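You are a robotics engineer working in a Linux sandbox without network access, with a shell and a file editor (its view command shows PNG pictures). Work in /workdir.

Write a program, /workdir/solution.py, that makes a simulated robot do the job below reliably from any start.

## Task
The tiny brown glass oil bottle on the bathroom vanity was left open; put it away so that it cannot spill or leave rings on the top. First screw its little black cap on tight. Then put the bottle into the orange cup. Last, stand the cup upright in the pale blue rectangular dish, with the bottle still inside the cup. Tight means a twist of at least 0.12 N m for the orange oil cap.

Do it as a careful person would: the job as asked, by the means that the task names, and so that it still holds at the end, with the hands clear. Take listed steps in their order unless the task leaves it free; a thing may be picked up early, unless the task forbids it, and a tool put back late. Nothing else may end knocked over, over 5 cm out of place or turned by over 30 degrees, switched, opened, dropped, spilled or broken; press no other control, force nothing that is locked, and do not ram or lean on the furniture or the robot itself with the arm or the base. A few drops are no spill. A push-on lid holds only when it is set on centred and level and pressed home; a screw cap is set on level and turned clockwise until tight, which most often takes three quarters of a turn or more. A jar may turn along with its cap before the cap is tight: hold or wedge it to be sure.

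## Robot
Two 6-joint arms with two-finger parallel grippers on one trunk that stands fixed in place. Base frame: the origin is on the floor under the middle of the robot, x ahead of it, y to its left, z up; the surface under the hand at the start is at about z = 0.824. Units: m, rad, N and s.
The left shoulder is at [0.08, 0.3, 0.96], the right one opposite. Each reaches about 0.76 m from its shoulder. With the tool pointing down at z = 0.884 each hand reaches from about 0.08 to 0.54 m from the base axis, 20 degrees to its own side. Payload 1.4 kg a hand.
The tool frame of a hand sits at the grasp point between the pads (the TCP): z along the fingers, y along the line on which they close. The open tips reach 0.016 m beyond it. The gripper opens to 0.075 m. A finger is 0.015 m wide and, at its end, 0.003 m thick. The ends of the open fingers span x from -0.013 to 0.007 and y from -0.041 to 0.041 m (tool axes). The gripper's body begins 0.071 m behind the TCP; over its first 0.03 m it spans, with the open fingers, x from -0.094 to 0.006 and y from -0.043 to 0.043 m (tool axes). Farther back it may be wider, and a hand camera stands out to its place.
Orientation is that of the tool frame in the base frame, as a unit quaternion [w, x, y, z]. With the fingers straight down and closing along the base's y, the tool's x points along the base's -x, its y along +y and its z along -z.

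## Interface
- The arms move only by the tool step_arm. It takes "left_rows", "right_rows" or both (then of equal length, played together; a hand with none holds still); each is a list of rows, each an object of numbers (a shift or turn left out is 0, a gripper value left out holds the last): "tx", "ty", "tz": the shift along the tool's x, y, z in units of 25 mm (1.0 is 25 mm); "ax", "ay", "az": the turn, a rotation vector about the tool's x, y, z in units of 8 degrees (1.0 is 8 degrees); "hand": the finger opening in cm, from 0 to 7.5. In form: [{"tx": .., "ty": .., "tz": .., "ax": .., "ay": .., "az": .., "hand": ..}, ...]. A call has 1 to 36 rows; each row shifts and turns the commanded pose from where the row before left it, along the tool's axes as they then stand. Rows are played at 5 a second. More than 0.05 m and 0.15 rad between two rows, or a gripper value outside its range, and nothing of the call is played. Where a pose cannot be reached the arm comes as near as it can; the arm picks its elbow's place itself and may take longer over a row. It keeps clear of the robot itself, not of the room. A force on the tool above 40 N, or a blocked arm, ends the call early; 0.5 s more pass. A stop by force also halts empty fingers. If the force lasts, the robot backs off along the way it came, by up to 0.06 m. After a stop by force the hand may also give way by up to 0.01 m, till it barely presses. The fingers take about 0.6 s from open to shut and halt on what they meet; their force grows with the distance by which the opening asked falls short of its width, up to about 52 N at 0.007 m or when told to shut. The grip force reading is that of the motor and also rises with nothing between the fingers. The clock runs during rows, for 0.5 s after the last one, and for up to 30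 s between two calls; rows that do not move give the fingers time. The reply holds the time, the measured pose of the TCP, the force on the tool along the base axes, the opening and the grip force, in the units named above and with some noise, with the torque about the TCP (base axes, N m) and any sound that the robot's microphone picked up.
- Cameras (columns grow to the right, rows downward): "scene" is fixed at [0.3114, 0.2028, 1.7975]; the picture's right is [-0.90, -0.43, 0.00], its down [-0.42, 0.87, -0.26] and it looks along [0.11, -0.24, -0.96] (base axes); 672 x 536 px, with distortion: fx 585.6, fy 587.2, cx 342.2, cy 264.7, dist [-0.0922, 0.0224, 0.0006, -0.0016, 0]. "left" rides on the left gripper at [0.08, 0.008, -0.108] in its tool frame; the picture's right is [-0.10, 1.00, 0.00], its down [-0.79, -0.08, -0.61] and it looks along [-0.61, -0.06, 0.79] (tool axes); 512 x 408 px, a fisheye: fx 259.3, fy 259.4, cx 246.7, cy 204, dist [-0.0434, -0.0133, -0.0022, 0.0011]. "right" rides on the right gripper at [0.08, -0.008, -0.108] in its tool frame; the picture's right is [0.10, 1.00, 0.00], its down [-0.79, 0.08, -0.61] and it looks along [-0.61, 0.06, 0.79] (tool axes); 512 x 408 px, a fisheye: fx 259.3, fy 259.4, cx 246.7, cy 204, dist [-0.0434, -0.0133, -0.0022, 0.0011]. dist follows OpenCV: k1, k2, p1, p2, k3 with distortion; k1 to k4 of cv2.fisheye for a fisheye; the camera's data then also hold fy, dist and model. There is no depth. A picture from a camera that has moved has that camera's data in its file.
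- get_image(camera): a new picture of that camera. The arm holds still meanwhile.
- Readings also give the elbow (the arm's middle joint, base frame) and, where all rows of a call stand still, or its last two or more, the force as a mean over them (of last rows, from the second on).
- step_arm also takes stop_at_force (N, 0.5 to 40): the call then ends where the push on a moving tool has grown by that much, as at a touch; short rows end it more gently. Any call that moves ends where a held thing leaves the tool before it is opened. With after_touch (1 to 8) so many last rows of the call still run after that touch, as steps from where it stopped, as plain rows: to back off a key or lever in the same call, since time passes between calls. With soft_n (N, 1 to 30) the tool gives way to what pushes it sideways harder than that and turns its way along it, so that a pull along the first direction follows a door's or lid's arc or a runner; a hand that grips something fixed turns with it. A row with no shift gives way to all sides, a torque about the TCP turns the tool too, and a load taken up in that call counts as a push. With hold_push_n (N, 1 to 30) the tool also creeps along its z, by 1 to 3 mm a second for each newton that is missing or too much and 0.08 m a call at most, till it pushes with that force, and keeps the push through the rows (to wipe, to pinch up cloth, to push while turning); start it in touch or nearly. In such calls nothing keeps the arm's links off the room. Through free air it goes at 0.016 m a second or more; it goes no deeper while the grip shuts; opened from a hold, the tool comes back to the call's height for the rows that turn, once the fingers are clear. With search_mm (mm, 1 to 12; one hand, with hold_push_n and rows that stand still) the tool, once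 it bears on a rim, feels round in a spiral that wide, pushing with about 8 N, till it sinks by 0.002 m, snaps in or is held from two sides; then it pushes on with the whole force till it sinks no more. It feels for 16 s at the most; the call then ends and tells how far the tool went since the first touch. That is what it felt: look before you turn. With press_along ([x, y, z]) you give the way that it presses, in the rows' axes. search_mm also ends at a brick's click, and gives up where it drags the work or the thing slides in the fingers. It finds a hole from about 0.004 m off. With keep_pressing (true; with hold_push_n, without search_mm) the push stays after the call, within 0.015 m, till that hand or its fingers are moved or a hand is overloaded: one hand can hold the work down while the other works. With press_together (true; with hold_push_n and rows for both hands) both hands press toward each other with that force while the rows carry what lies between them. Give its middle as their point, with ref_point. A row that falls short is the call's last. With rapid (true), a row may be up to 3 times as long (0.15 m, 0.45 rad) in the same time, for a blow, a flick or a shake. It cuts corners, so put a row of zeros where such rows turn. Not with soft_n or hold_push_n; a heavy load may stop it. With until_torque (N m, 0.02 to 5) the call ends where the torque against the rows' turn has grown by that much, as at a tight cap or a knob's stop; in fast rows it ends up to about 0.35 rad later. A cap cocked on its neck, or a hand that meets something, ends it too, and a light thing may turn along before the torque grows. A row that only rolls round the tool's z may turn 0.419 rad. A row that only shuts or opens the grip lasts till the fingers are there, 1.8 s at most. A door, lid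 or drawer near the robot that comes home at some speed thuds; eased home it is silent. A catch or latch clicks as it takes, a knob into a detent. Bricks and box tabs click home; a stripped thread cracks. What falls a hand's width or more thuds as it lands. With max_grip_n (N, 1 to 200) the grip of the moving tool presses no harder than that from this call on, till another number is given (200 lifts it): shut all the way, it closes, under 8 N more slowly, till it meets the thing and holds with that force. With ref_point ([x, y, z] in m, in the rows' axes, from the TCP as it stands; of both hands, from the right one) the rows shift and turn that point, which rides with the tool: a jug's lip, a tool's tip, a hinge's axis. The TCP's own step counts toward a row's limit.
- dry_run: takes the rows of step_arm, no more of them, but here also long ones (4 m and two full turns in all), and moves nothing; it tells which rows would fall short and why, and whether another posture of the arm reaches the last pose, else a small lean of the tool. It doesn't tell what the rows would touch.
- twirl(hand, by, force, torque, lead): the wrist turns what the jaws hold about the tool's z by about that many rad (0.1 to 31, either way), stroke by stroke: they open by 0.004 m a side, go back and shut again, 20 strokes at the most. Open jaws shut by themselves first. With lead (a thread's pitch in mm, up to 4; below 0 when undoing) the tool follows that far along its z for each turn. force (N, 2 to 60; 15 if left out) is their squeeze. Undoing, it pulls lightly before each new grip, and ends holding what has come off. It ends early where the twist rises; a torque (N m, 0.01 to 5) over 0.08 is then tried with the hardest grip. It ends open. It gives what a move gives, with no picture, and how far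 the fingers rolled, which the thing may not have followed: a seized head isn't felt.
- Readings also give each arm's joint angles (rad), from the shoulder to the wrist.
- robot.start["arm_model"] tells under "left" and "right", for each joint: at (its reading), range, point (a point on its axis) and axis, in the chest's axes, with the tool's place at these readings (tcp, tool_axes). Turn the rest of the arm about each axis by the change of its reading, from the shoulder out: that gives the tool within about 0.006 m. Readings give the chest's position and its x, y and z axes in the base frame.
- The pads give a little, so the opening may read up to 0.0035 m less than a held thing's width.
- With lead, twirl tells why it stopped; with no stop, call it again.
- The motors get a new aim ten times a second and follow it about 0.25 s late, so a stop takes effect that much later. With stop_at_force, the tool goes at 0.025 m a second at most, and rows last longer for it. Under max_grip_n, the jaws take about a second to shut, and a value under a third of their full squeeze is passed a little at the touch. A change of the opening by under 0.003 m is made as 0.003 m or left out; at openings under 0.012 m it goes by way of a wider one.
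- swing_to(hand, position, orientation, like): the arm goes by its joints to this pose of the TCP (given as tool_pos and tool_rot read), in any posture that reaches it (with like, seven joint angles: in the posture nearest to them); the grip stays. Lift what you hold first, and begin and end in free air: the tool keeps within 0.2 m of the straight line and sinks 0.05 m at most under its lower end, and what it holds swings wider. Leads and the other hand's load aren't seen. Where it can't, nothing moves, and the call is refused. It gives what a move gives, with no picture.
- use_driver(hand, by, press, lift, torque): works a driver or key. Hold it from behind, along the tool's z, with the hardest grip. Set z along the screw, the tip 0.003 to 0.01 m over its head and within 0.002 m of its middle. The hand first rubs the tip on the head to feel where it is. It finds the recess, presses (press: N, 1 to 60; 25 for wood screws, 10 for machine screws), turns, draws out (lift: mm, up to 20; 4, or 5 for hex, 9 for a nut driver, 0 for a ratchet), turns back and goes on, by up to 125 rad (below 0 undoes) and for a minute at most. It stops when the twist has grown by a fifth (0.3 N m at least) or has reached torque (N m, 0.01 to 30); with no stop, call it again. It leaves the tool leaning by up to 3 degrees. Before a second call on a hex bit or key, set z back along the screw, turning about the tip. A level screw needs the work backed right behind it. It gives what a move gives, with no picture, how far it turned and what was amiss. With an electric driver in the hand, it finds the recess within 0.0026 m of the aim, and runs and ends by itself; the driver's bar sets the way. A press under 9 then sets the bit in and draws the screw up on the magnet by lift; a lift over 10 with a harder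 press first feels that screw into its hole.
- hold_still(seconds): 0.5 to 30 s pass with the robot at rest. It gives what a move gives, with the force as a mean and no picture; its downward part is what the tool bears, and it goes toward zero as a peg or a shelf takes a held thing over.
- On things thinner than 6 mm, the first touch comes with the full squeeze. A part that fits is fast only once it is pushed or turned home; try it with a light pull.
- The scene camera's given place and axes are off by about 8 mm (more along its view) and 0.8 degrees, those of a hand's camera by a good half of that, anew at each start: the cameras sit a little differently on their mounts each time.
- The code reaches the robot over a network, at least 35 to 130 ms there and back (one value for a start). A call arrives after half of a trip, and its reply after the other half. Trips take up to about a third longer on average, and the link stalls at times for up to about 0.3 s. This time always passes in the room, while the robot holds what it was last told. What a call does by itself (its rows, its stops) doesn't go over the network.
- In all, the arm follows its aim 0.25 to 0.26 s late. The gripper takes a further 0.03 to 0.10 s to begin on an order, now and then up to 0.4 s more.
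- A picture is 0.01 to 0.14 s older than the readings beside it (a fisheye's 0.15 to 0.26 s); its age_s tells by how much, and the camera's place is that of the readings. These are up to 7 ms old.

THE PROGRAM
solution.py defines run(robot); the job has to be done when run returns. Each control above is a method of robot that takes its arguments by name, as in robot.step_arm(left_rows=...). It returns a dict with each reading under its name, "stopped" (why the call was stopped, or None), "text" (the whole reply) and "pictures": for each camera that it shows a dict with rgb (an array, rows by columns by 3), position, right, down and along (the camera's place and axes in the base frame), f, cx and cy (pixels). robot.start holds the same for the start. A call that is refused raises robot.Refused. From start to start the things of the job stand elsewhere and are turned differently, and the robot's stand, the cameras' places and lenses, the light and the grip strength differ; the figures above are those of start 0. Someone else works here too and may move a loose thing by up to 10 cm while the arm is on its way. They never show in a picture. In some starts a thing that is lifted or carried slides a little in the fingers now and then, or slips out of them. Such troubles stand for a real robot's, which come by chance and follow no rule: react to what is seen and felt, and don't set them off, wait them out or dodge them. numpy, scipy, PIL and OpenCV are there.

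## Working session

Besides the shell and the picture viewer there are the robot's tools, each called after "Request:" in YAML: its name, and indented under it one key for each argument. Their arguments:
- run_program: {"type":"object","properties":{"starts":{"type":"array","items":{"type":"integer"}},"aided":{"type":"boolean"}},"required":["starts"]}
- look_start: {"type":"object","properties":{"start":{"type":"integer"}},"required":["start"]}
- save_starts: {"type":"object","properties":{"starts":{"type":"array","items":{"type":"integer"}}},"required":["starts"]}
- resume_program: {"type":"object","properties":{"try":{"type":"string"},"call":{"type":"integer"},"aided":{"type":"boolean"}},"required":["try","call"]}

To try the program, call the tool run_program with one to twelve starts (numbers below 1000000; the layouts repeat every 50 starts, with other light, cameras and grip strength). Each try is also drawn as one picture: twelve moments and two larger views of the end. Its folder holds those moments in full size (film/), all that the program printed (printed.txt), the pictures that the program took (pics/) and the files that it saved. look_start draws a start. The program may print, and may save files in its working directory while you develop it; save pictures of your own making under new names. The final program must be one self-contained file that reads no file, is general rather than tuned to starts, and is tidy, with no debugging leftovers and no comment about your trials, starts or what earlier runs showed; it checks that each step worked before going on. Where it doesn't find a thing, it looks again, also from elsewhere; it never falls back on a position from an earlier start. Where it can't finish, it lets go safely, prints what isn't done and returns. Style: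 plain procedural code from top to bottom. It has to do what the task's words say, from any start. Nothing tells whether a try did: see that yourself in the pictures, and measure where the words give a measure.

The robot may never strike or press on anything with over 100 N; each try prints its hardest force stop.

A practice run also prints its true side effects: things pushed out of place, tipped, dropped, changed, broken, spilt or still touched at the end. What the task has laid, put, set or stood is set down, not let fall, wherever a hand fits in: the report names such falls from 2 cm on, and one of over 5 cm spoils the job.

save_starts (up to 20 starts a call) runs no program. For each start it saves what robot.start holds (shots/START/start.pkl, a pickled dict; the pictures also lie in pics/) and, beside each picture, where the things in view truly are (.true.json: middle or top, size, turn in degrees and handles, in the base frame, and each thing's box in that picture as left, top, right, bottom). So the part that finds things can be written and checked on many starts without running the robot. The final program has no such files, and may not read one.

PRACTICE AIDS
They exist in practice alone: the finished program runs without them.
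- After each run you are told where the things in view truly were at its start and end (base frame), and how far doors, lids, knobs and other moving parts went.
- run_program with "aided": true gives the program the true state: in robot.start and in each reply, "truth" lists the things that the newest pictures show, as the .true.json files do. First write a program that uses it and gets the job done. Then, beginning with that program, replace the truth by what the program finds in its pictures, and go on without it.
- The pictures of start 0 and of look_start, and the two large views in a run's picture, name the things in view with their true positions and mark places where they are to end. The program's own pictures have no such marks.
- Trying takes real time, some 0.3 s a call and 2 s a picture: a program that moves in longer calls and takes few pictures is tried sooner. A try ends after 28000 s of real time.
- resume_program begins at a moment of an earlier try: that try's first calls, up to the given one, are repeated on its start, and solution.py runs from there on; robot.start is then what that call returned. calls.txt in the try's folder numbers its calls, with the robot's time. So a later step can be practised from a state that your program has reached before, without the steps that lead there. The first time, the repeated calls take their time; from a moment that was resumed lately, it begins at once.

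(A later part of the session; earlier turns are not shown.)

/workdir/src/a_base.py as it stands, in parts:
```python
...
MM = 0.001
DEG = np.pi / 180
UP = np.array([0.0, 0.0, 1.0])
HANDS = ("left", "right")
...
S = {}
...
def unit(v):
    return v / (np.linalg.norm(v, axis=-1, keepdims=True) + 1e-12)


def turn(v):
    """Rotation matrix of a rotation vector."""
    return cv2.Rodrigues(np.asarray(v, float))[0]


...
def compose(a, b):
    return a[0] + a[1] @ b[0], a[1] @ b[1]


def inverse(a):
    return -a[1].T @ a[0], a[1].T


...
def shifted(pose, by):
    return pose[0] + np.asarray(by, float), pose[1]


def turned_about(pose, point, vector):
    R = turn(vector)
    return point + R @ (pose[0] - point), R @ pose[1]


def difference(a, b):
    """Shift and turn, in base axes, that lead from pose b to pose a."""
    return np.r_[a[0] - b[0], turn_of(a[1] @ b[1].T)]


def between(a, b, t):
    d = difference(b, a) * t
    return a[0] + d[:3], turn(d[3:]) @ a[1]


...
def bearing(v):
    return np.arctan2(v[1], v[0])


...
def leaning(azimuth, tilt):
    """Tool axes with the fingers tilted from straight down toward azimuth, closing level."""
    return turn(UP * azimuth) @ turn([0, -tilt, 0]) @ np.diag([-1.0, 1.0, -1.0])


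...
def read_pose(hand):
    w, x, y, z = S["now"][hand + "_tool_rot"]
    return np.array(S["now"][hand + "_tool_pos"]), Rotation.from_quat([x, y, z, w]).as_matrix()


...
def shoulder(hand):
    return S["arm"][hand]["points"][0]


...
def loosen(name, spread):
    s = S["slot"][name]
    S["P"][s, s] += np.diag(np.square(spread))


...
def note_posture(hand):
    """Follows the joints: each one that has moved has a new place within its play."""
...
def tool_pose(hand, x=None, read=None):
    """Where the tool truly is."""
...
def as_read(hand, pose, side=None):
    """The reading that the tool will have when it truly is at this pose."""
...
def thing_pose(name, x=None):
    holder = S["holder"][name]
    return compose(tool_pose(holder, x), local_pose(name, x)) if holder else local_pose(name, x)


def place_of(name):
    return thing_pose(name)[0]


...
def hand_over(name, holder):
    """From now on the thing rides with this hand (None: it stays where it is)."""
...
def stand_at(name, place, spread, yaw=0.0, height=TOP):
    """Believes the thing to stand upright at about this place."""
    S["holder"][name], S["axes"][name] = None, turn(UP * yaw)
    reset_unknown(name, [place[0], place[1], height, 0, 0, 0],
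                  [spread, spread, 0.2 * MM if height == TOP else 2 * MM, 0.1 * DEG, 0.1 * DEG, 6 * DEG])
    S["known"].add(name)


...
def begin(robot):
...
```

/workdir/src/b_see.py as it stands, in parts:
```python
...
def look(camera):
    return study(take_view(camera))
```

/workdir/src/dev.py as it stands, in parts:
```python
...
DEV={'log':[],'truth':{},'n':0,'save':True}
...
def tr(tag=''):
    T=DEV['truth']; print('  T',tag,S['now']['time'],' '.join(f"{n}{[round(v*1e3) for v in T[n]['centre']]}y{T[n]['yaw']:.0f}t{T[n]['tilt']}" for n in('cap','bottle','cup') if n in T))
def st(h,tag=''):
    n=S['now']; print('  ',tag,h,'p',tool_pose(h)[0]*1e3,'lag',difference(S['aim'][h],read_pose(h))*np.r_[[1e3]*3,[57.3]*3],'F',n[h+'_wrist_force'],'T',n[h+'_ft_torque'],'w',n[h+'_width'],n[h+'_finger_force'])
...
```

```bash
cd /workdir
cat > src/c_move.py <<'E'
# ---------------------------------------------------------------- moving

def take_reply(reply):
    S["now"] = reply
    for hand in HANDS:
        S["read"][hand] = read_pose(hand)
        note_posture(hand)
    return reply


def rows_through(start, poses, step, swing):
    rows = []
    for pose in poses:
        d = difference(pose, start)
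        n = int(max(np.linalg.norm(d[:3]) / step, np.linalg.norm(d[3:]) / swing)) + 1
        for i in range(n):
            R = between(start, pose, i / n)[1]
            numbers = np.r_[d[:3] @ R / 0.025, d[3:] @ R / (8 * DEG)] / n
            rows.append(dict(zip(("tx", "ty", "tz", "ax", "ay", "az"), map(float, numbers))))
        start = pose
    return rows


def command(hand, aims, step=0.025, swing=0.12, **options):
    """Leads the commanded pose through these aims. Tells why it ended early, if it did."""
    rows = rows_through(S["aim"][hand], aims, step, swing)
    S["aim"][hand] = aims[-1]
    for i in range(0, len(rows), 36):
        reply = take_reply(S["robot"].step_arm(**{hand + "_rows": rows[i:i + 36]}, **options))
        if reply["stopped"]:
            S["aim"][hand] = read_pose(hand)
            return reply["stopped"]
    return None


def go(hand, *poses, **options):
    """Moves the tool through these true poses."""
    return command(hand, [as_read(hand, pose) for pose in poses], **options)


def settle(hand, pose, within=0.8 * MM, tries=6):
    """Nudges the command until the tool truly is at this pose."""
    for _ in range(tries):
        error = difference(pose, tool_pose(hand))
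        if np.linalg.norm(error[:3]) < within and np.linalg.norm(error[3:]) < 0.6 * DEG:
            return True
        aim = S["aim"][hand]
        if command(hand, [(aim[0] + 0.8 * error[:3], turn(0.7 * error[3:]) @ aim[1])], step=0.004):
            break
    return False


def set_fingers(hand, width, force=None):
    options = {} if force is None else {"max_grip_n": force}
    rows = [{"hand": float(np.clip(width, 0, 0.075) * 100)}] + [{}] * 2
    take_reply(S["robot"].step_arm(**{hand + "_rows": rows}, **options))


def tool_at(point, axes, grip=(0, 0, 0)):
    """The tool's pose with these axes that brings its point grip to this point."""
    return point - axes @ np.asarray(grip, float), axes


E
cat > mk.sh <<'E'
#!/bin/sh
cd /workdir; cat src/a_base.py src/b_see.py src/c_move.py "$@" src/dev.py > solution.py
E
chmod +x mk.sh
cat > exp/x0.py <<'E'
def view_pose(hand,target,az,tilt,dist,drop=0.25):
    R=leaning(az,tilt); d=unit(R@turn([0,-0.66+drop,0])@UP)
    return target-d*dist-R@np.array([.08,0,-.108]),R
def prelude(robot):
    begin(robot)
    for h in HANDS: go(h,shifted(tool_pose(h),[0,0,.09]))
    go('left',(np.array([.36,.27,.99]),leaning(-10*DEG,20*DEG))); go('right',(np.array([.28,-.27,.99]),leaning(10*DEG,15*DEG)))
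    for n,t in DEV['truth'].items(): stand_at(n,np.array(t['centre']),.002,t['yaw']*DEG)
    look('scene')
    for h,n,az,tilt,d in [('left','cup',-25,25,.25),('left','bottle',-50,20,.24),('left','cup',-40,50,.24)]:
        go(h,view_pose(h,place_of(n)+UP*.03,az*DEG,tilt*DEG,d)); look(h)
    go('left',(np.array([.42,.27,.99]),leaning(-10*DEG,30*DEG)))
    for h,n,az,tilt,d in [('right','bottle',40,15,.22),('right','bottle',20,40,.24),('right','bottle',45,45,.2)]:
        go(h,view_pose(h,place_of(n)+UP*.03,az*DEG,tilt*DEG,d)); look(h)
def pick_cap(tilt=40,az=-15,force=20):
    h='left'; R=leaning(az*DEG,tilt*DEG)
    g=lambda up:tool_at(place_of('cap')+UP*(.0125+up),R,[0,0,.008])
    set_fingers(h,.04)
    go(h,g(.1),g(.05)); look(h)
    go(h,g(.015),step=.01); settle(h,g(.015)); look(h)
    go(h,g(.0),step=.005); settle(h,g(0)); look(h); settle(h,g(0)); st(h,'at cap')
    set_fingers(h,0,force); st(h,'shut'); tr()
    hand_over('cap',h); loosen('cap',[.001,.002,.001,.02,.02,.001]); look(h)
    go(h,shifted(tool_pose(h),UP*.03),step=.008); look(h); st(h,'up'); tr()
def cap_to(point,axis=UP,az=None):
    h=S['holder']['cap']; T=tool_pose(h); c=thing_pose('cap')
    w=np.cross(c[1][:,2],axis); T2=turned_about(T,c[0],w)
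    if az is not None: T2=turned_about(T2,c[0],UP*(az-bearing(-T2[1][:,0]+T2[1][:,2])))
    return shifted(T2,point-c[0])
def rel():
    c=thing_pose('cap');b=thing_pose('bottle'); r=compose(inverse(b),c)
    print('   rel',r[0]*1e3,'tilt',r[1][:2,2]/DEG,'bottle tilt',b[1][:2,2]/DEG)
E
cat > exp/x1.py <<'E'
def run(robot):
    prelude(robot)
    pick_cap()
    h='left'; b=place_of('bottle'); az=bearing(b-shoulder(h))
    go(h,shifted(tool_pose(h),UP*.09))
    go('right',view_pose('right',b+UP*.055,50*DEG,50*DEG,.24,0.1)); look('right')
    go(h,cap_to(b+UP*.12,az=az+30*DEG),cap_to(b+UP*.075,az=az+30*DEG)); look(h); look('right'); rel(); tr()
    for up in [.066,.063]:
        settle(h,cap_to(place_of('bottle')+UP*up),.0005); look(h); look('right'); rel(); tr(); st(h)
    for i in range(12):
        command(h,[shifted(S['aim'][h],-UP*.0015)]); st(h); rel(); tr()
    look(h); look('right'); rel()
    for i in range(6):
        command(h,[turned_about(S['aim'][h],S['aim'][h][0]+S['aim'][h][1][:,2]*.008,-UP*12*DEG)],swing=.06); st(h); tr()
    look(h); look('right'); rel()
    set_fingers(h,.035); tr(); hand_over('cap',None)
    go(h,shifted(tool_pose(h),UP*.04),step=.008); look(h); look('right'); rel(); tr()
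E
./mk.sh exp/x0.py exp/x1.py
```

```text
(no output)
```

Request:
run_program:
  starts: [12]
  aided: true

```text
start 12: the program ran to its end; ended at 96 s after 89 calls; force stops 0; side effects: none; picture: runs/005_start12/film.png
truly, at the start (base frame, m): orange oil bottle middle [0.388, -0.002, 0.858], turned 43.0 degrees; orange cup middle [0.503, 0.081, 0.872], turned -47.0 degrees; soap dish middle [0.45, -0.136, 0.839], turned 46.0 degrees; curling iron middle [0.508, -0.355, 0.843], turned -45.0 degrees; hair dryer cord middle [0.432, -0.401, 0.927]; coil hair tie middle [0.401, -0.394, 0.974], turned 35.0 degrees; curling iron clamp middle [0.542, -0.389, 0.861], turned to -0.0 degrees (shut 0.0, open 20.0); curling iron cord middle [0.525, -0.306, 0.719]; water spray trigger middle [0.607, -0.275, 0.96], turned to -0.0 degrees (shut 0.0, open 22.0); fuchsia lipstick middle [0.378, -0.449, 0.995], turned -45.0 degrees; glass ring dish middle [0.453, -0.445, 0.985], turned -45.0 degrees; water spray bottle middle [0.636, -0.291, 0.917], turned -120.0 degrees; fuchsia lipstick cap middle [0.378, -0.449, 1.02], turned -45.0 degrees; orange oil cap middle [0.643, 0.205, 0.837], turned -45.0 degrees; coil hair tie middle [0.393, -0.495, 0.974], turned -5.0 degrees; toilet flush lever middle [0.439, -0.482, 0.728], turned to -0.0 degrees (shut 0.0, open 32.0)
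truly, at the end (base frame, m): orange oil bottle middle [0.387, -0.011, 0.858], turned -28.0 degrees; orange cup middle [0.503, 0.081, 0.872], turned -47.0 degrees; soap dish middle [0.45, -0.136, 0.839], turned 46.0 degrees; orange oil cap middle [0.387, -0.011, 0.89], turned -115.0 degrees; curling iron switch middle [0.465, -0.312, 0.866], slid to 0.0 (shut 0.0, open 0.012); coil hair tie middle [0.401, -0.394, 0.974], turned 35.0 degrees; curling iron middle [0.508, -0.355, 0.843], turned -45.0 degrees; hair dryer cord middle [0.432, -0.401, 0.927]; water spray trigger middle [0.607, -0.275, 0.96], turned to -0.0 degrees (shut 0.0, open 22.0); curling iron cord middle [0.525, -0.306, 0.719]; fuchsia lipstick middle [0.378, -0.449, 0.995], turned -45.0 degrees; curling iron clamp middle [0.542, -0.389, 0.861], turned to -0.0 degrees (shut 0.0, open 20.0); water spray bottle middle [0.636, -0.291, 0.917], turned -120.0 degrees; sink stopper middle [0.704, -0.022, 0.711], slid to 0.0 (shut 0.0, open 0.006); fuchsia lipstick cap middle [0.378, -0.449, 1.02], turned -45.0 degrees; glass ring dish middle [0.453, -0.445, 0.985], turned -45.0 degrees
truly, parts that move: curling iron clamp turns from 0 (shut) to 20 (open) degrees: -0 at the start, -0 to -0 on the way, -0 at the end; water spray trigger turns from 0 (shut) to 22 (open) degrees: -0 at the start, -0 to -0 on the way, -0 at the end; toilet flush lever turns from 0 (shut) to 32 (open) degrees: -0 at the start, -0 to -0 on the way, -0 at the end; curling iron switch slides from 0 (shut) to 12 (open) mm: 0 at the start, 0 to 0 on the way, 0 at the end; black claw clip jaw turns from 0 (shut) to 45 (open) degrees: -0 at the start, -0 to -0 on the way, -0 at the end; sink stopper slides from 0 (shut) to 6 (open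) mm: 0 at the start, 0 to 0 on the way, 0 at the end; beard wash pump slides from 0 (shut) to 14 (open) mm: -0 at the start, -0 to -0 on the way, -0 at the end; face mist spray button slides from 0 (shut) to 5 (open) mm: -0 at the start, -0 to -0 on the way, -0 at the end
/0 0.2s
   rel [ 1.19 -2.39 54.46] tilt [-0.23  0.69] bottle tilt [-0.09  0.06]
    left p [385.87  -7.07 898.6 ] lag [-5.9   5.45 -9.82  1.29  1.57 -0.28] F [2.1, -4.2, 3.0] T [0.1, 0.13, 0.1] w 0.0182 19.5
  T  83.5 cap[393, -9, 890]y-55t3 bottle[394, -10, 859]y31t2 cup[503, 81, 872]y-47t0
    left p [386.39  -8.28 898.84] lag [ -6.21   7.69 -10.12   1.83   1.87  -0.16] F [3.6, -4.0, 3.9] T [0.04, 0.18, 0.11] w 0.0182 19.9
  T  84.9 cap[393, -11, 891]y-67t3 bottle[394, -12, 859]y19t3 cup[503, 81, 872]y-47t0
    left p [386.    -8.31 898.84] lag [ -5.44   8.68 -10.22   2.21   2.09   0.02] F [-0.3, -1.7, 1.1] T [-0.07, -0.03, 0.09] w 0.0182 19.8
  T  86.3 cap[391, -13, 891]y-79t3 bottle[392, -14, 859]y8t3 cup[503, 81, 872]y-47t0
    left p [384.99  -4.21 898.9 ] lag [ -3.72   5.4  -10.32   1.86   1.8   -0.18] F [-1.1, -0.4, 1.2] T [-0.03, -0.06, 0.11] w 0.0182 18.9
  T  87.7 cap[389, -9, 891]y-91t3 bottle[390, -10, 859]y-4t3 cup[503, 81, 872]y-47t0
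    left p [384.56  -3.37 898.93] lag [ -2.49   5.32 -10.12   1.85   1.74   0.17] F [-3.0, 1.4, 0.9] T [-0.02, -0.05, 0.06] w 0.0182 19.6
  T  89.2 cap[387, -9, 890]y-103t2 bottle[388, -10, 859]y-16t2 cup[503, 81, 872]y-47t0
    left p [384.79  -3.16 898.93] lag [-1.8   5.71 -9.82  1.62  1.16  0.3 ] F [-5.4, 1.8, 0.7] T [-0.02, -0.03, 0.12] w 0.0182 19.5
  T  90.6 cap[386, -9, 890]y-115t2 bottle[386, -10, 859]y-28t2 cup[503, 81, 872]y-47t0
 pic22 left fingers:0.80/0.84 cup:0.88/0.35 bottle:0.27/0.83! cap:0.81/0.29 dish:0.49/0.64 | cap[-1.7  0.5  1.8]t2/2 bottle[ 1.   7.  -0.5]t0/2 cup[-1.4 -0.4 -0.5]t0/0 dish[-0.7 -1.4  0. ]t0/0 0.3s
 pic23 right fingers:0.96/1.00 cup:0.97/0.55 bottle:0.20/0.81! dish:0.46/1.00 | cap[-1.7  0.5  1.8]t2/2 bottle[ 1.   7.  -0.5]t0/2 cup[-1.4 -0.4 -0.5]t0/0 dish[-0.8 -1.4  0. ]t0/0 0.2s
   rel [-5.97 -2.2  54.81] tilt [1.04 1.36] bottle tilt [-0.09  0.06]
  T  93.4 cap[387, -11, 890]y-115t0 bottle[387, -11, 858]y-28t0 cup[503, 81, 872]y-47t0
 pic24 left fingers:0.82/0.96 cup:0.86/0.35 bottle:0.21/0.80! cap:0.85/0.72 dish:0.55/0.82 | cap[-1.8  1.5  1.8]t2/0 bottle[-0.   8.1  0.5]t0/0 cup[-1.5 -0.3 -0.4]t0/0 dish[-0.8 -1.3  0. ]t0/0 0.3s
 pic25 right fingers:0.97/1.00 cup:0.96/0.65 bottle:0.08/0.81! cap:1.00/0.65 dish:0.46/1.00 | cap[-0.9  0.1  1.1]t2/0 bottle[0.2 8.3 0.5]t0/0 cup[-1.2 -0.3 -0.4]t0/0 dish[-0.7 -1.1  0. ]t0/0 0.3s
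   rel [-6.72 -5.37 54.04] tilt [1.58 1.83] bottle tilt [-0.1   0.04]
  T  95.4 cap[387, -11, 890]y-115t0 bottle[387, -11, 858]y-28t0 cup[503, 81, 872]y-47t0
```

```bash
cd /workdir; cat mk.sh; wc -l src/* exp/* tools/*; cat src/a_base.py
```

```text
#!/bin/sh
cd /workdir; cat src/a_base.py src/b_see.py src/c_move.py "$@" src/dev.py > solution.py
  332 src/a_base.py
  307 src/b_see.py
   63 src/c_move.py
   52 src/dev.py
   35 exp/e1.py
   30 exp/e2.py
   80 exp/lib.py
   32 exp/x0.py
   17 exp/x1.py
   84 tools/ba.py
   28 tools/boxpnp.py
   33 tools/cam.py
   28 tools/errmodel.py
   63 tools/fing.py
   32 tools/kin.py
   15 tools/mont.py
   70 tools/pnp.py
   57 tools/sil.py
   11 tools/summ.py
 1369 total
"""Cap the oil bottle, put it into the orange cup and stand the cup in the blue dish."""
import cv2
import numpy as np
from scipy.ndimage import map_coordinates
from scipy.spatial.transform import Rotation

MM = 0.001
DEG = np.pi / 180
UP = np.array([0.0, 0.0, 1.0])
HANDS = ("left", "right")
JOINTS = [0, 1, 3, 4, 5, 6]
TOP = 0.829

S = {}


# ---------------------------------------------------------------- geometry
# A pose is a pair (position, rotation matrix).

def unit(v):
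    return v / (np.linalg.norm(v, axis=-1, keepdims=True) + 1e-12)


def turn(v):
    """Rotation matrix of a rotation vector."""
    return cv2.Rodrigues(np.asarray(v, float))[0]


def turn_of(R):
    """Rotation vector of a rotation matrix."""
    return Rotation.from_matrix(R).as_rotvec()


def compose(a, b):
    return a[0] + a[1] @ b[0], a[1] @ b[1]


def inverse(a):
    return -a[1].T @ a[0], a[1].T


def apply(pose, points):
    return points @ pose[1].T + pose[0]


def shifted(pose, by):
    return pose[0] + np.asarray(by, float), pose[1]


def turned_about(pose, point, vector):
    R = turn(vector)
    return point + R @ (pose[0] - point), R @ pose[1]


def difference(a, b):
    """Shift and turn, in base axes, that lead from pose b to pose a."""
    return np.r_[a[0] - b[0], turn_of(a[1] @ b[1].T)]


def between(a, b, t):
    d = difference(b, a) * t
    return a[0] + d[:3], turn(d[3:]) @ a[1]


def heading(angle):
    return np.array([np.cos(angle), np.sin(angle), 0.0])


def bearing(v):
    return np.arctan2(v[1], v[0])


def flat_distance(a, b):
    return float(np.linalg.norm((a - b)[:2]))


def leaning(azimuth, tilt):
    """Tool axes with the fingers tilted from straight down toward azimuth, closing level."""
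    return turn(UP * azimuth) @ turn([0, -tilt, 0]) @ np.diag([-1.0, 1.0, -1.0])


# ---------------------------------------------------------------- shapes
# A shape is a list of convex parts, each given by its corners.

def lathe(profile):
    a = np.linspace(0, 2 * np.pi, 48, endpoint=False)
    return np.vstack([np.c_[r * np.cos(a), r * np.sin(a), np.full(48, h)] for r, h in profile]) * MM


def tray(levels):
    a = np.linspace(0, np.pi / 2, 6)
    return np.vstack([np.c_[sx * (x - r + r * np.cos(a)), sy * (y - r + r * np.sin(a)), np.full(6, h)]
                      for x, y, r, h in levels for sx in (-1, 1) for sy in (-1, 1)]) * MM


def slab(levels):
    return np.array([[x, y, z] for xs, ys, z in levels for x in xs for y in ys], float) * MM


SHAPES = {
    "cap": [lathe([(9.1, 0), (9.1, 15.0), (8.3, 15.8)])],
    "bottle": [lathe([(11.8, 0), (13.6, 2), (13.6, 40), (12.4, 42.7), (7, 49.2)]),
               lathe([(6.9, 49), (6.9, 52)]), lathe([(6, 51), (6, 60)])],
    "cup": [lathe([(26.9, 0), (27.8, 1.5), (33.4, 85.1)])],
    "dish": [tray([(61, 41, 10, 0), (65, 45, 12, 19.5)])],
}

# What a hand's camera sees of a finger's edge: tool x, distance from the pad, tool z.
FINGER_EDGE = np.array([[-39.75, 0, -35.81], [-17.52, 0, -1.12], [-4.15, 0, 14.11], [6.08, 0, 13.99],
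                        [6.15, 2.55, 14.84], [7.32, 6.75, -13.87], [8.74, 20.35, -50.32]]) * MM


def hand_shape(opening):
    """The fingers, the gripper's body, its motor and the camera on its stalk, in tool axes."""
    levels = [((-6, 6.5), 2.6, 15), ((-26, 7.3), 6.8, -14), ((-43, 8.4), 16.5, -40), ((-94, 8.7), 26, -68)]
    parts = [slab([(xs, (side * opening / MM / 2, side * (opening / MM / 2 + thick)), z)
                   for xs, thick, z in levels[i:i + 2]]) for side in (-1, 1) for i in range(3)]
    boxes = [((-94, 8), (-45, 45), -58, -101), ((-76, -12), (-32, 32), -101, -190),
             ((-12, 70), (-14, 14), -112, -128), ((68, 108), (-26, 26), -103, -142)]
    return parts + [slab([(xs, ys, near), (xs, ys, far)]) for xs, ys, near, far in boxes]


# ---------------------------------------------------------------- arms

def read_pose(hand):
    w, x, y, z = S["now"][hand + "_tool_rot"]
    return np.array(S["now"][hand + "_tool_pos"]), Rotation.from_quat([x, y, z, w]).as_matrix()


def read_joints(hand):
    return np.array(S["now"][hand + "_joint angles"])[JOINTS]


def opening(hand):
    return S["now"][hand + "_width"]


def load_arm(start, hand):
    model = start["arm_model"][hand]
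    chest = np.array(start["chest position"]), np.array(start["chest axes"]).T
    axes = Rotation.from_matrix(np.array(model["tool_axes"]).T).as_matrix()
    return {"at": np.array(model["at"])[JOINTS], "range": np.array(model["range"])[JOINTS],
            "points": apply(chest, np.array(model["point"])[JOINTS]),
            "axes": unit(np.array(model["axis"])[JOINTS]) @ chest[1].T,
            "tool": compose(chest, (np.array(model["tcp"]), axes))}


def chain(hand, q):
    """The tool's pose at joint angles q, with a point on each joint's axis and that axis."""
    arm = S["arm"][hand]
    frame, points, axes = (np.zeros(3), np.eye(3)), [], []
    for point, axis, angle in zip(arm["points"], arm["axes"], q - arm["at"]):
        points.append(apply(frame, point))
        axes.append(frame[1] @ axis)
        frame = turned_about(frame, points[-1], axes[-1] * angle)
    return compose(frame, arm["tool"]), np.array(points), np.array(axes)


def solve_joints(hand, pose, q=None, margin=0.05):
    """Joint angles that give this pose with room to the joints' ends and a bent elbow, or None."""
    arm = S["arm"][hand]
    low, high = arm["range"][:, 0] + margin, arm["range"][:, 1] - margin
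    low[2] = max(low[2], 0.35 + 2 * margin)
    q = arm["at"] if q is None else q
    for _ in range(25):
        tool, points, axes = chain(hand, q)
        error = difference(pose, tool) * [1, 1, 1, 0.2, 0.2, 0.2]
        if np.linalg.norm(error) < 2e-5:
            return q
        J = np.vstack([np.cross(axes, tool[0] - points).T, 0.2 * axes.T])
        step = J.T @ np.linalg.solve(J @ J.T + 1e-5 * np.eye(6), error)
        q, before = np.clip(q + step * min(1, 0.5 / np.abs(step).max()), low, high), q
        if np.abs(q - before).max() < 1e-5:
            break
    return None


def shoulder(hand):
    return S["arm"][hand]["points"][0]


# ---------------------------------------------------------------- belief
# One Gaussian holds what is unknown: how the joints and cameras differ from their readings,
# and where the things are. A thing's pose is kept in the base frame or in the hand that holds it.

def add_unknown(name, spread, mean=0.0):
    n, k = len(S["x"]), len(spread)
    S["slot"][name] = slice(n, n + k)
    S["x"] = np.r_[S["x"], np.zeros(k) + mean]
    S["P"] = np.pad(S["P"], (0, k))
    S["P"][n:, n:] = np.diag(np.square(spread))


def reset_unknown(name, mean, spread):
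    s = S["slot"][name]
    S["x"][s] = mean
    S["P"][s, :] = S["P"][:, s] = 0
    S["P"][s, s] = np.diag(np.square(spread))


def loosen(name, spread):
    s = S["slot"][name]
    S["P"][s, s] += np.diag(np.square(spread))


def value(name, x=None):
    return (S["x"] if x is None else x)[S["slot"][name]]


PLAY = np.array([0.13, 0.08, 0.1, 0.12, 0.14, 0.14]) * DEG
BACKLASH = np.array([0.18, 0.0, 0.04, 0.08, 0.1, 0.05]) * DEG


def posture(hand, q, side):
    """What the errors of an arm depend on: its joints' axes, their load and the side of their play."""
    tool, points, axes = chain(hand, q)
    weights = [(points[2], 2, 15.0), (points[3], 3, 10.0), ((points[5] + tool[0]) / 2, 6, 10.0)]
    load = sum(weight * (np.cross(at - points, -UP) * axes).sum(1) * (np.arange(6) < last)
               for at, last, weight in weights)
    return {"q": q, "points": points, "axes": axes, "load": load, "side": side}


def joint_errors(hand, stance, x=None):
    sag = np.r_[0, value(("sag", hand), x), 0, 0] * (stance["load"] - [0, 6, 3.5, 0.4, 0, 0])
    return value(("zero", hand), x) + value(("play", hand), x) + sag - BACKLASH * stance["side"]


def note_posture(hand):
    """Follows the joints: each one that has moved has a new place within its play."""
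    q, old = read_joints(hand), S["stance"][hand]
    moved = q - old["q"]
    keep = np.exp(-np.maximum(np.abs(moved) - 0.001, 0) / 0.03)
    s = S["slot"]["play", hand]
    S["x"][s] *= keep
    S["P"][s, :] *= keep[:, None]
    S["P"][:, s] *= keep
    loosen(("play", hand), PLAY * np.sqrt(1 - keep ** 2))
    S["stance"][hand] = posture(hand, q, np.clip(old["side"] + moved / 0.004, -1, 1))


def tool_pose(hand, x=None, read=None):
    """Where the tool truly is."""
    stance = S["stance"][hand]
    pose = read or S["read"][hand]
    for point, axis, error in list(zip(stance["points"], stance["axes"], joint_errors(hand, stance, x)))[::-1]:
        pose = turned_about(pose, point, axis * error)
    return pose


def as_read(hand, pose, side=None):
    """The reading that the tool will have when it truly is at this pose."""
    q = solve_joints(hand, pose, S["stance"][hand]["q"], -0.1)
    stance = S["stance"][hand] if q is None else posture(hand, q, S["stance"][hand]["side"] if side is None else side)
    for point, axis, error in list(zip(stance["points"], stance["axes"], joint_errors(hand, stance)))[::-1]:
        pose = turned_about(pose, point, -axis * error)
    return pose


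def local_pose(name, x=None):
    v = value(name, x)
    return v[:3].copy(), turn(v[3:]) @ S["axes"][name]


def thing_pose(name, x=None):
    holder = S["holder"][name]
    return compose(tool_pose(holder, x), local_pose(name, x)) if holder else local_pose(name, x)


def place_of(name):
    return thing_pose(name)[0]


def slopes(pose_at):
    """How a pose shifts and turns with each unknown."""
    x, (p, R) = S["x"], pose_at(S["x"])
    J = np.zeros((6, len(x)))
    for i, step in enumerate(np.eye(len(x)) * 1e-6):
        p2, R2 = pose_at(x + step)
        M = R2 @ R.T
        J[:, i] = np.r_[p2 - p, M[2, 1], M[0, 2], M[1, 0]] / 1e-6
    return J


def hand_over(name, holder):
    """From now on the thing rides with this hand (None: it stays where it is)."""
    def local(x):
        pose = thing_pose(name, x)
        return compose(inverse(tool_pose(holder, x)), pose) if holder else pose
    s, (p, R) = S["slot"][name], local(S["x"])
    F = np.eye(len(S["x"]))
    F[s] = slopes(local)
    S["P"] = F @ S["P"] @ F.T
    S["x"][s], S["axes"][name], S["holder"][name] = np.r_[p, 0, 0, 0], R, holder
    loosen(name, [1e-4] * 6)


def stand_at(name, place, spread, yaw=0.0, height=TOP):
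    """Believes the thing to stand upright at about this place."""
    S["holder"][name], S["axes"][name] = None, turn(UP * yaw)
    reset_unknown(name, [place[0], place[1], height, 0, 0, 0],
                  [spread, spread, 0.2 * MM if height == TOP else 2 * MM, 0.1 * DEG, 0.1 * DEG, 6 * DEG])
    S["known"].add(name)


def learn(J, error, spread):
    """Takes in a linear measurement of the unknowns."""
    gain = S["P"] @ J.T @ np.linalg.inv(J @ S["P"] @ J.T + np.diag(np.square(spread)))
    S["x"] = S["x"] + gain @ error
    S["P"] = S["P"] - gain @ J @ S["P"]
    S["P"] = (S["P"] + S["P"].T) / 2


def begin(robot):
    start = robot.start
    S.clear()
    S.update(robot=robot, now=start, x=np.zeros(0), P=np.zeros((0, 0)), slot={}, axes={}, holder={},
             known=set(), arm={}, stance={}, read={}, aim={}, mount={}, white={}, sounds=[])
    for hand in HANDS:
        S["arm"][hand] = load_arm(start, hand)
        S["stance"][hand] = posture(hand, read_joints(hand), np.zeros(6))
        S["read"][hand] = S["aim"][hand] = read_pose(hand)
        S["mount"][hand] = compose(inverse(read_pose(hand)), stated_pose(start["pictures"][hand]))
        add_unknown(("zero", hand), np.array([0.6, 0.8, 1.2, 1.5, 1.8, 2.0]) * DEG)
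        add_unknown(("sag", hand), np.array([0.08, 0.15, 0.3]) * DEG, np.array([0.02, 0.2, 0.2]) * DEG)
        add_unknown(("play", hand), PLAY)
        add_unknown(("camera", hand), [4 * MM, 4 * MM, 8 * MM] + [0.35 * DEG] * 3)
    add_unknown(("camera", "scene"), [7 * MM, 7 * MM, 14 * MM] + [0.7 * DEG] * 3)
    for name in SHAPES:
        add_unknown(name, [1.0] * 6)
        S["holder"][name], S["axes"][name] = None, np.eye(3)
```

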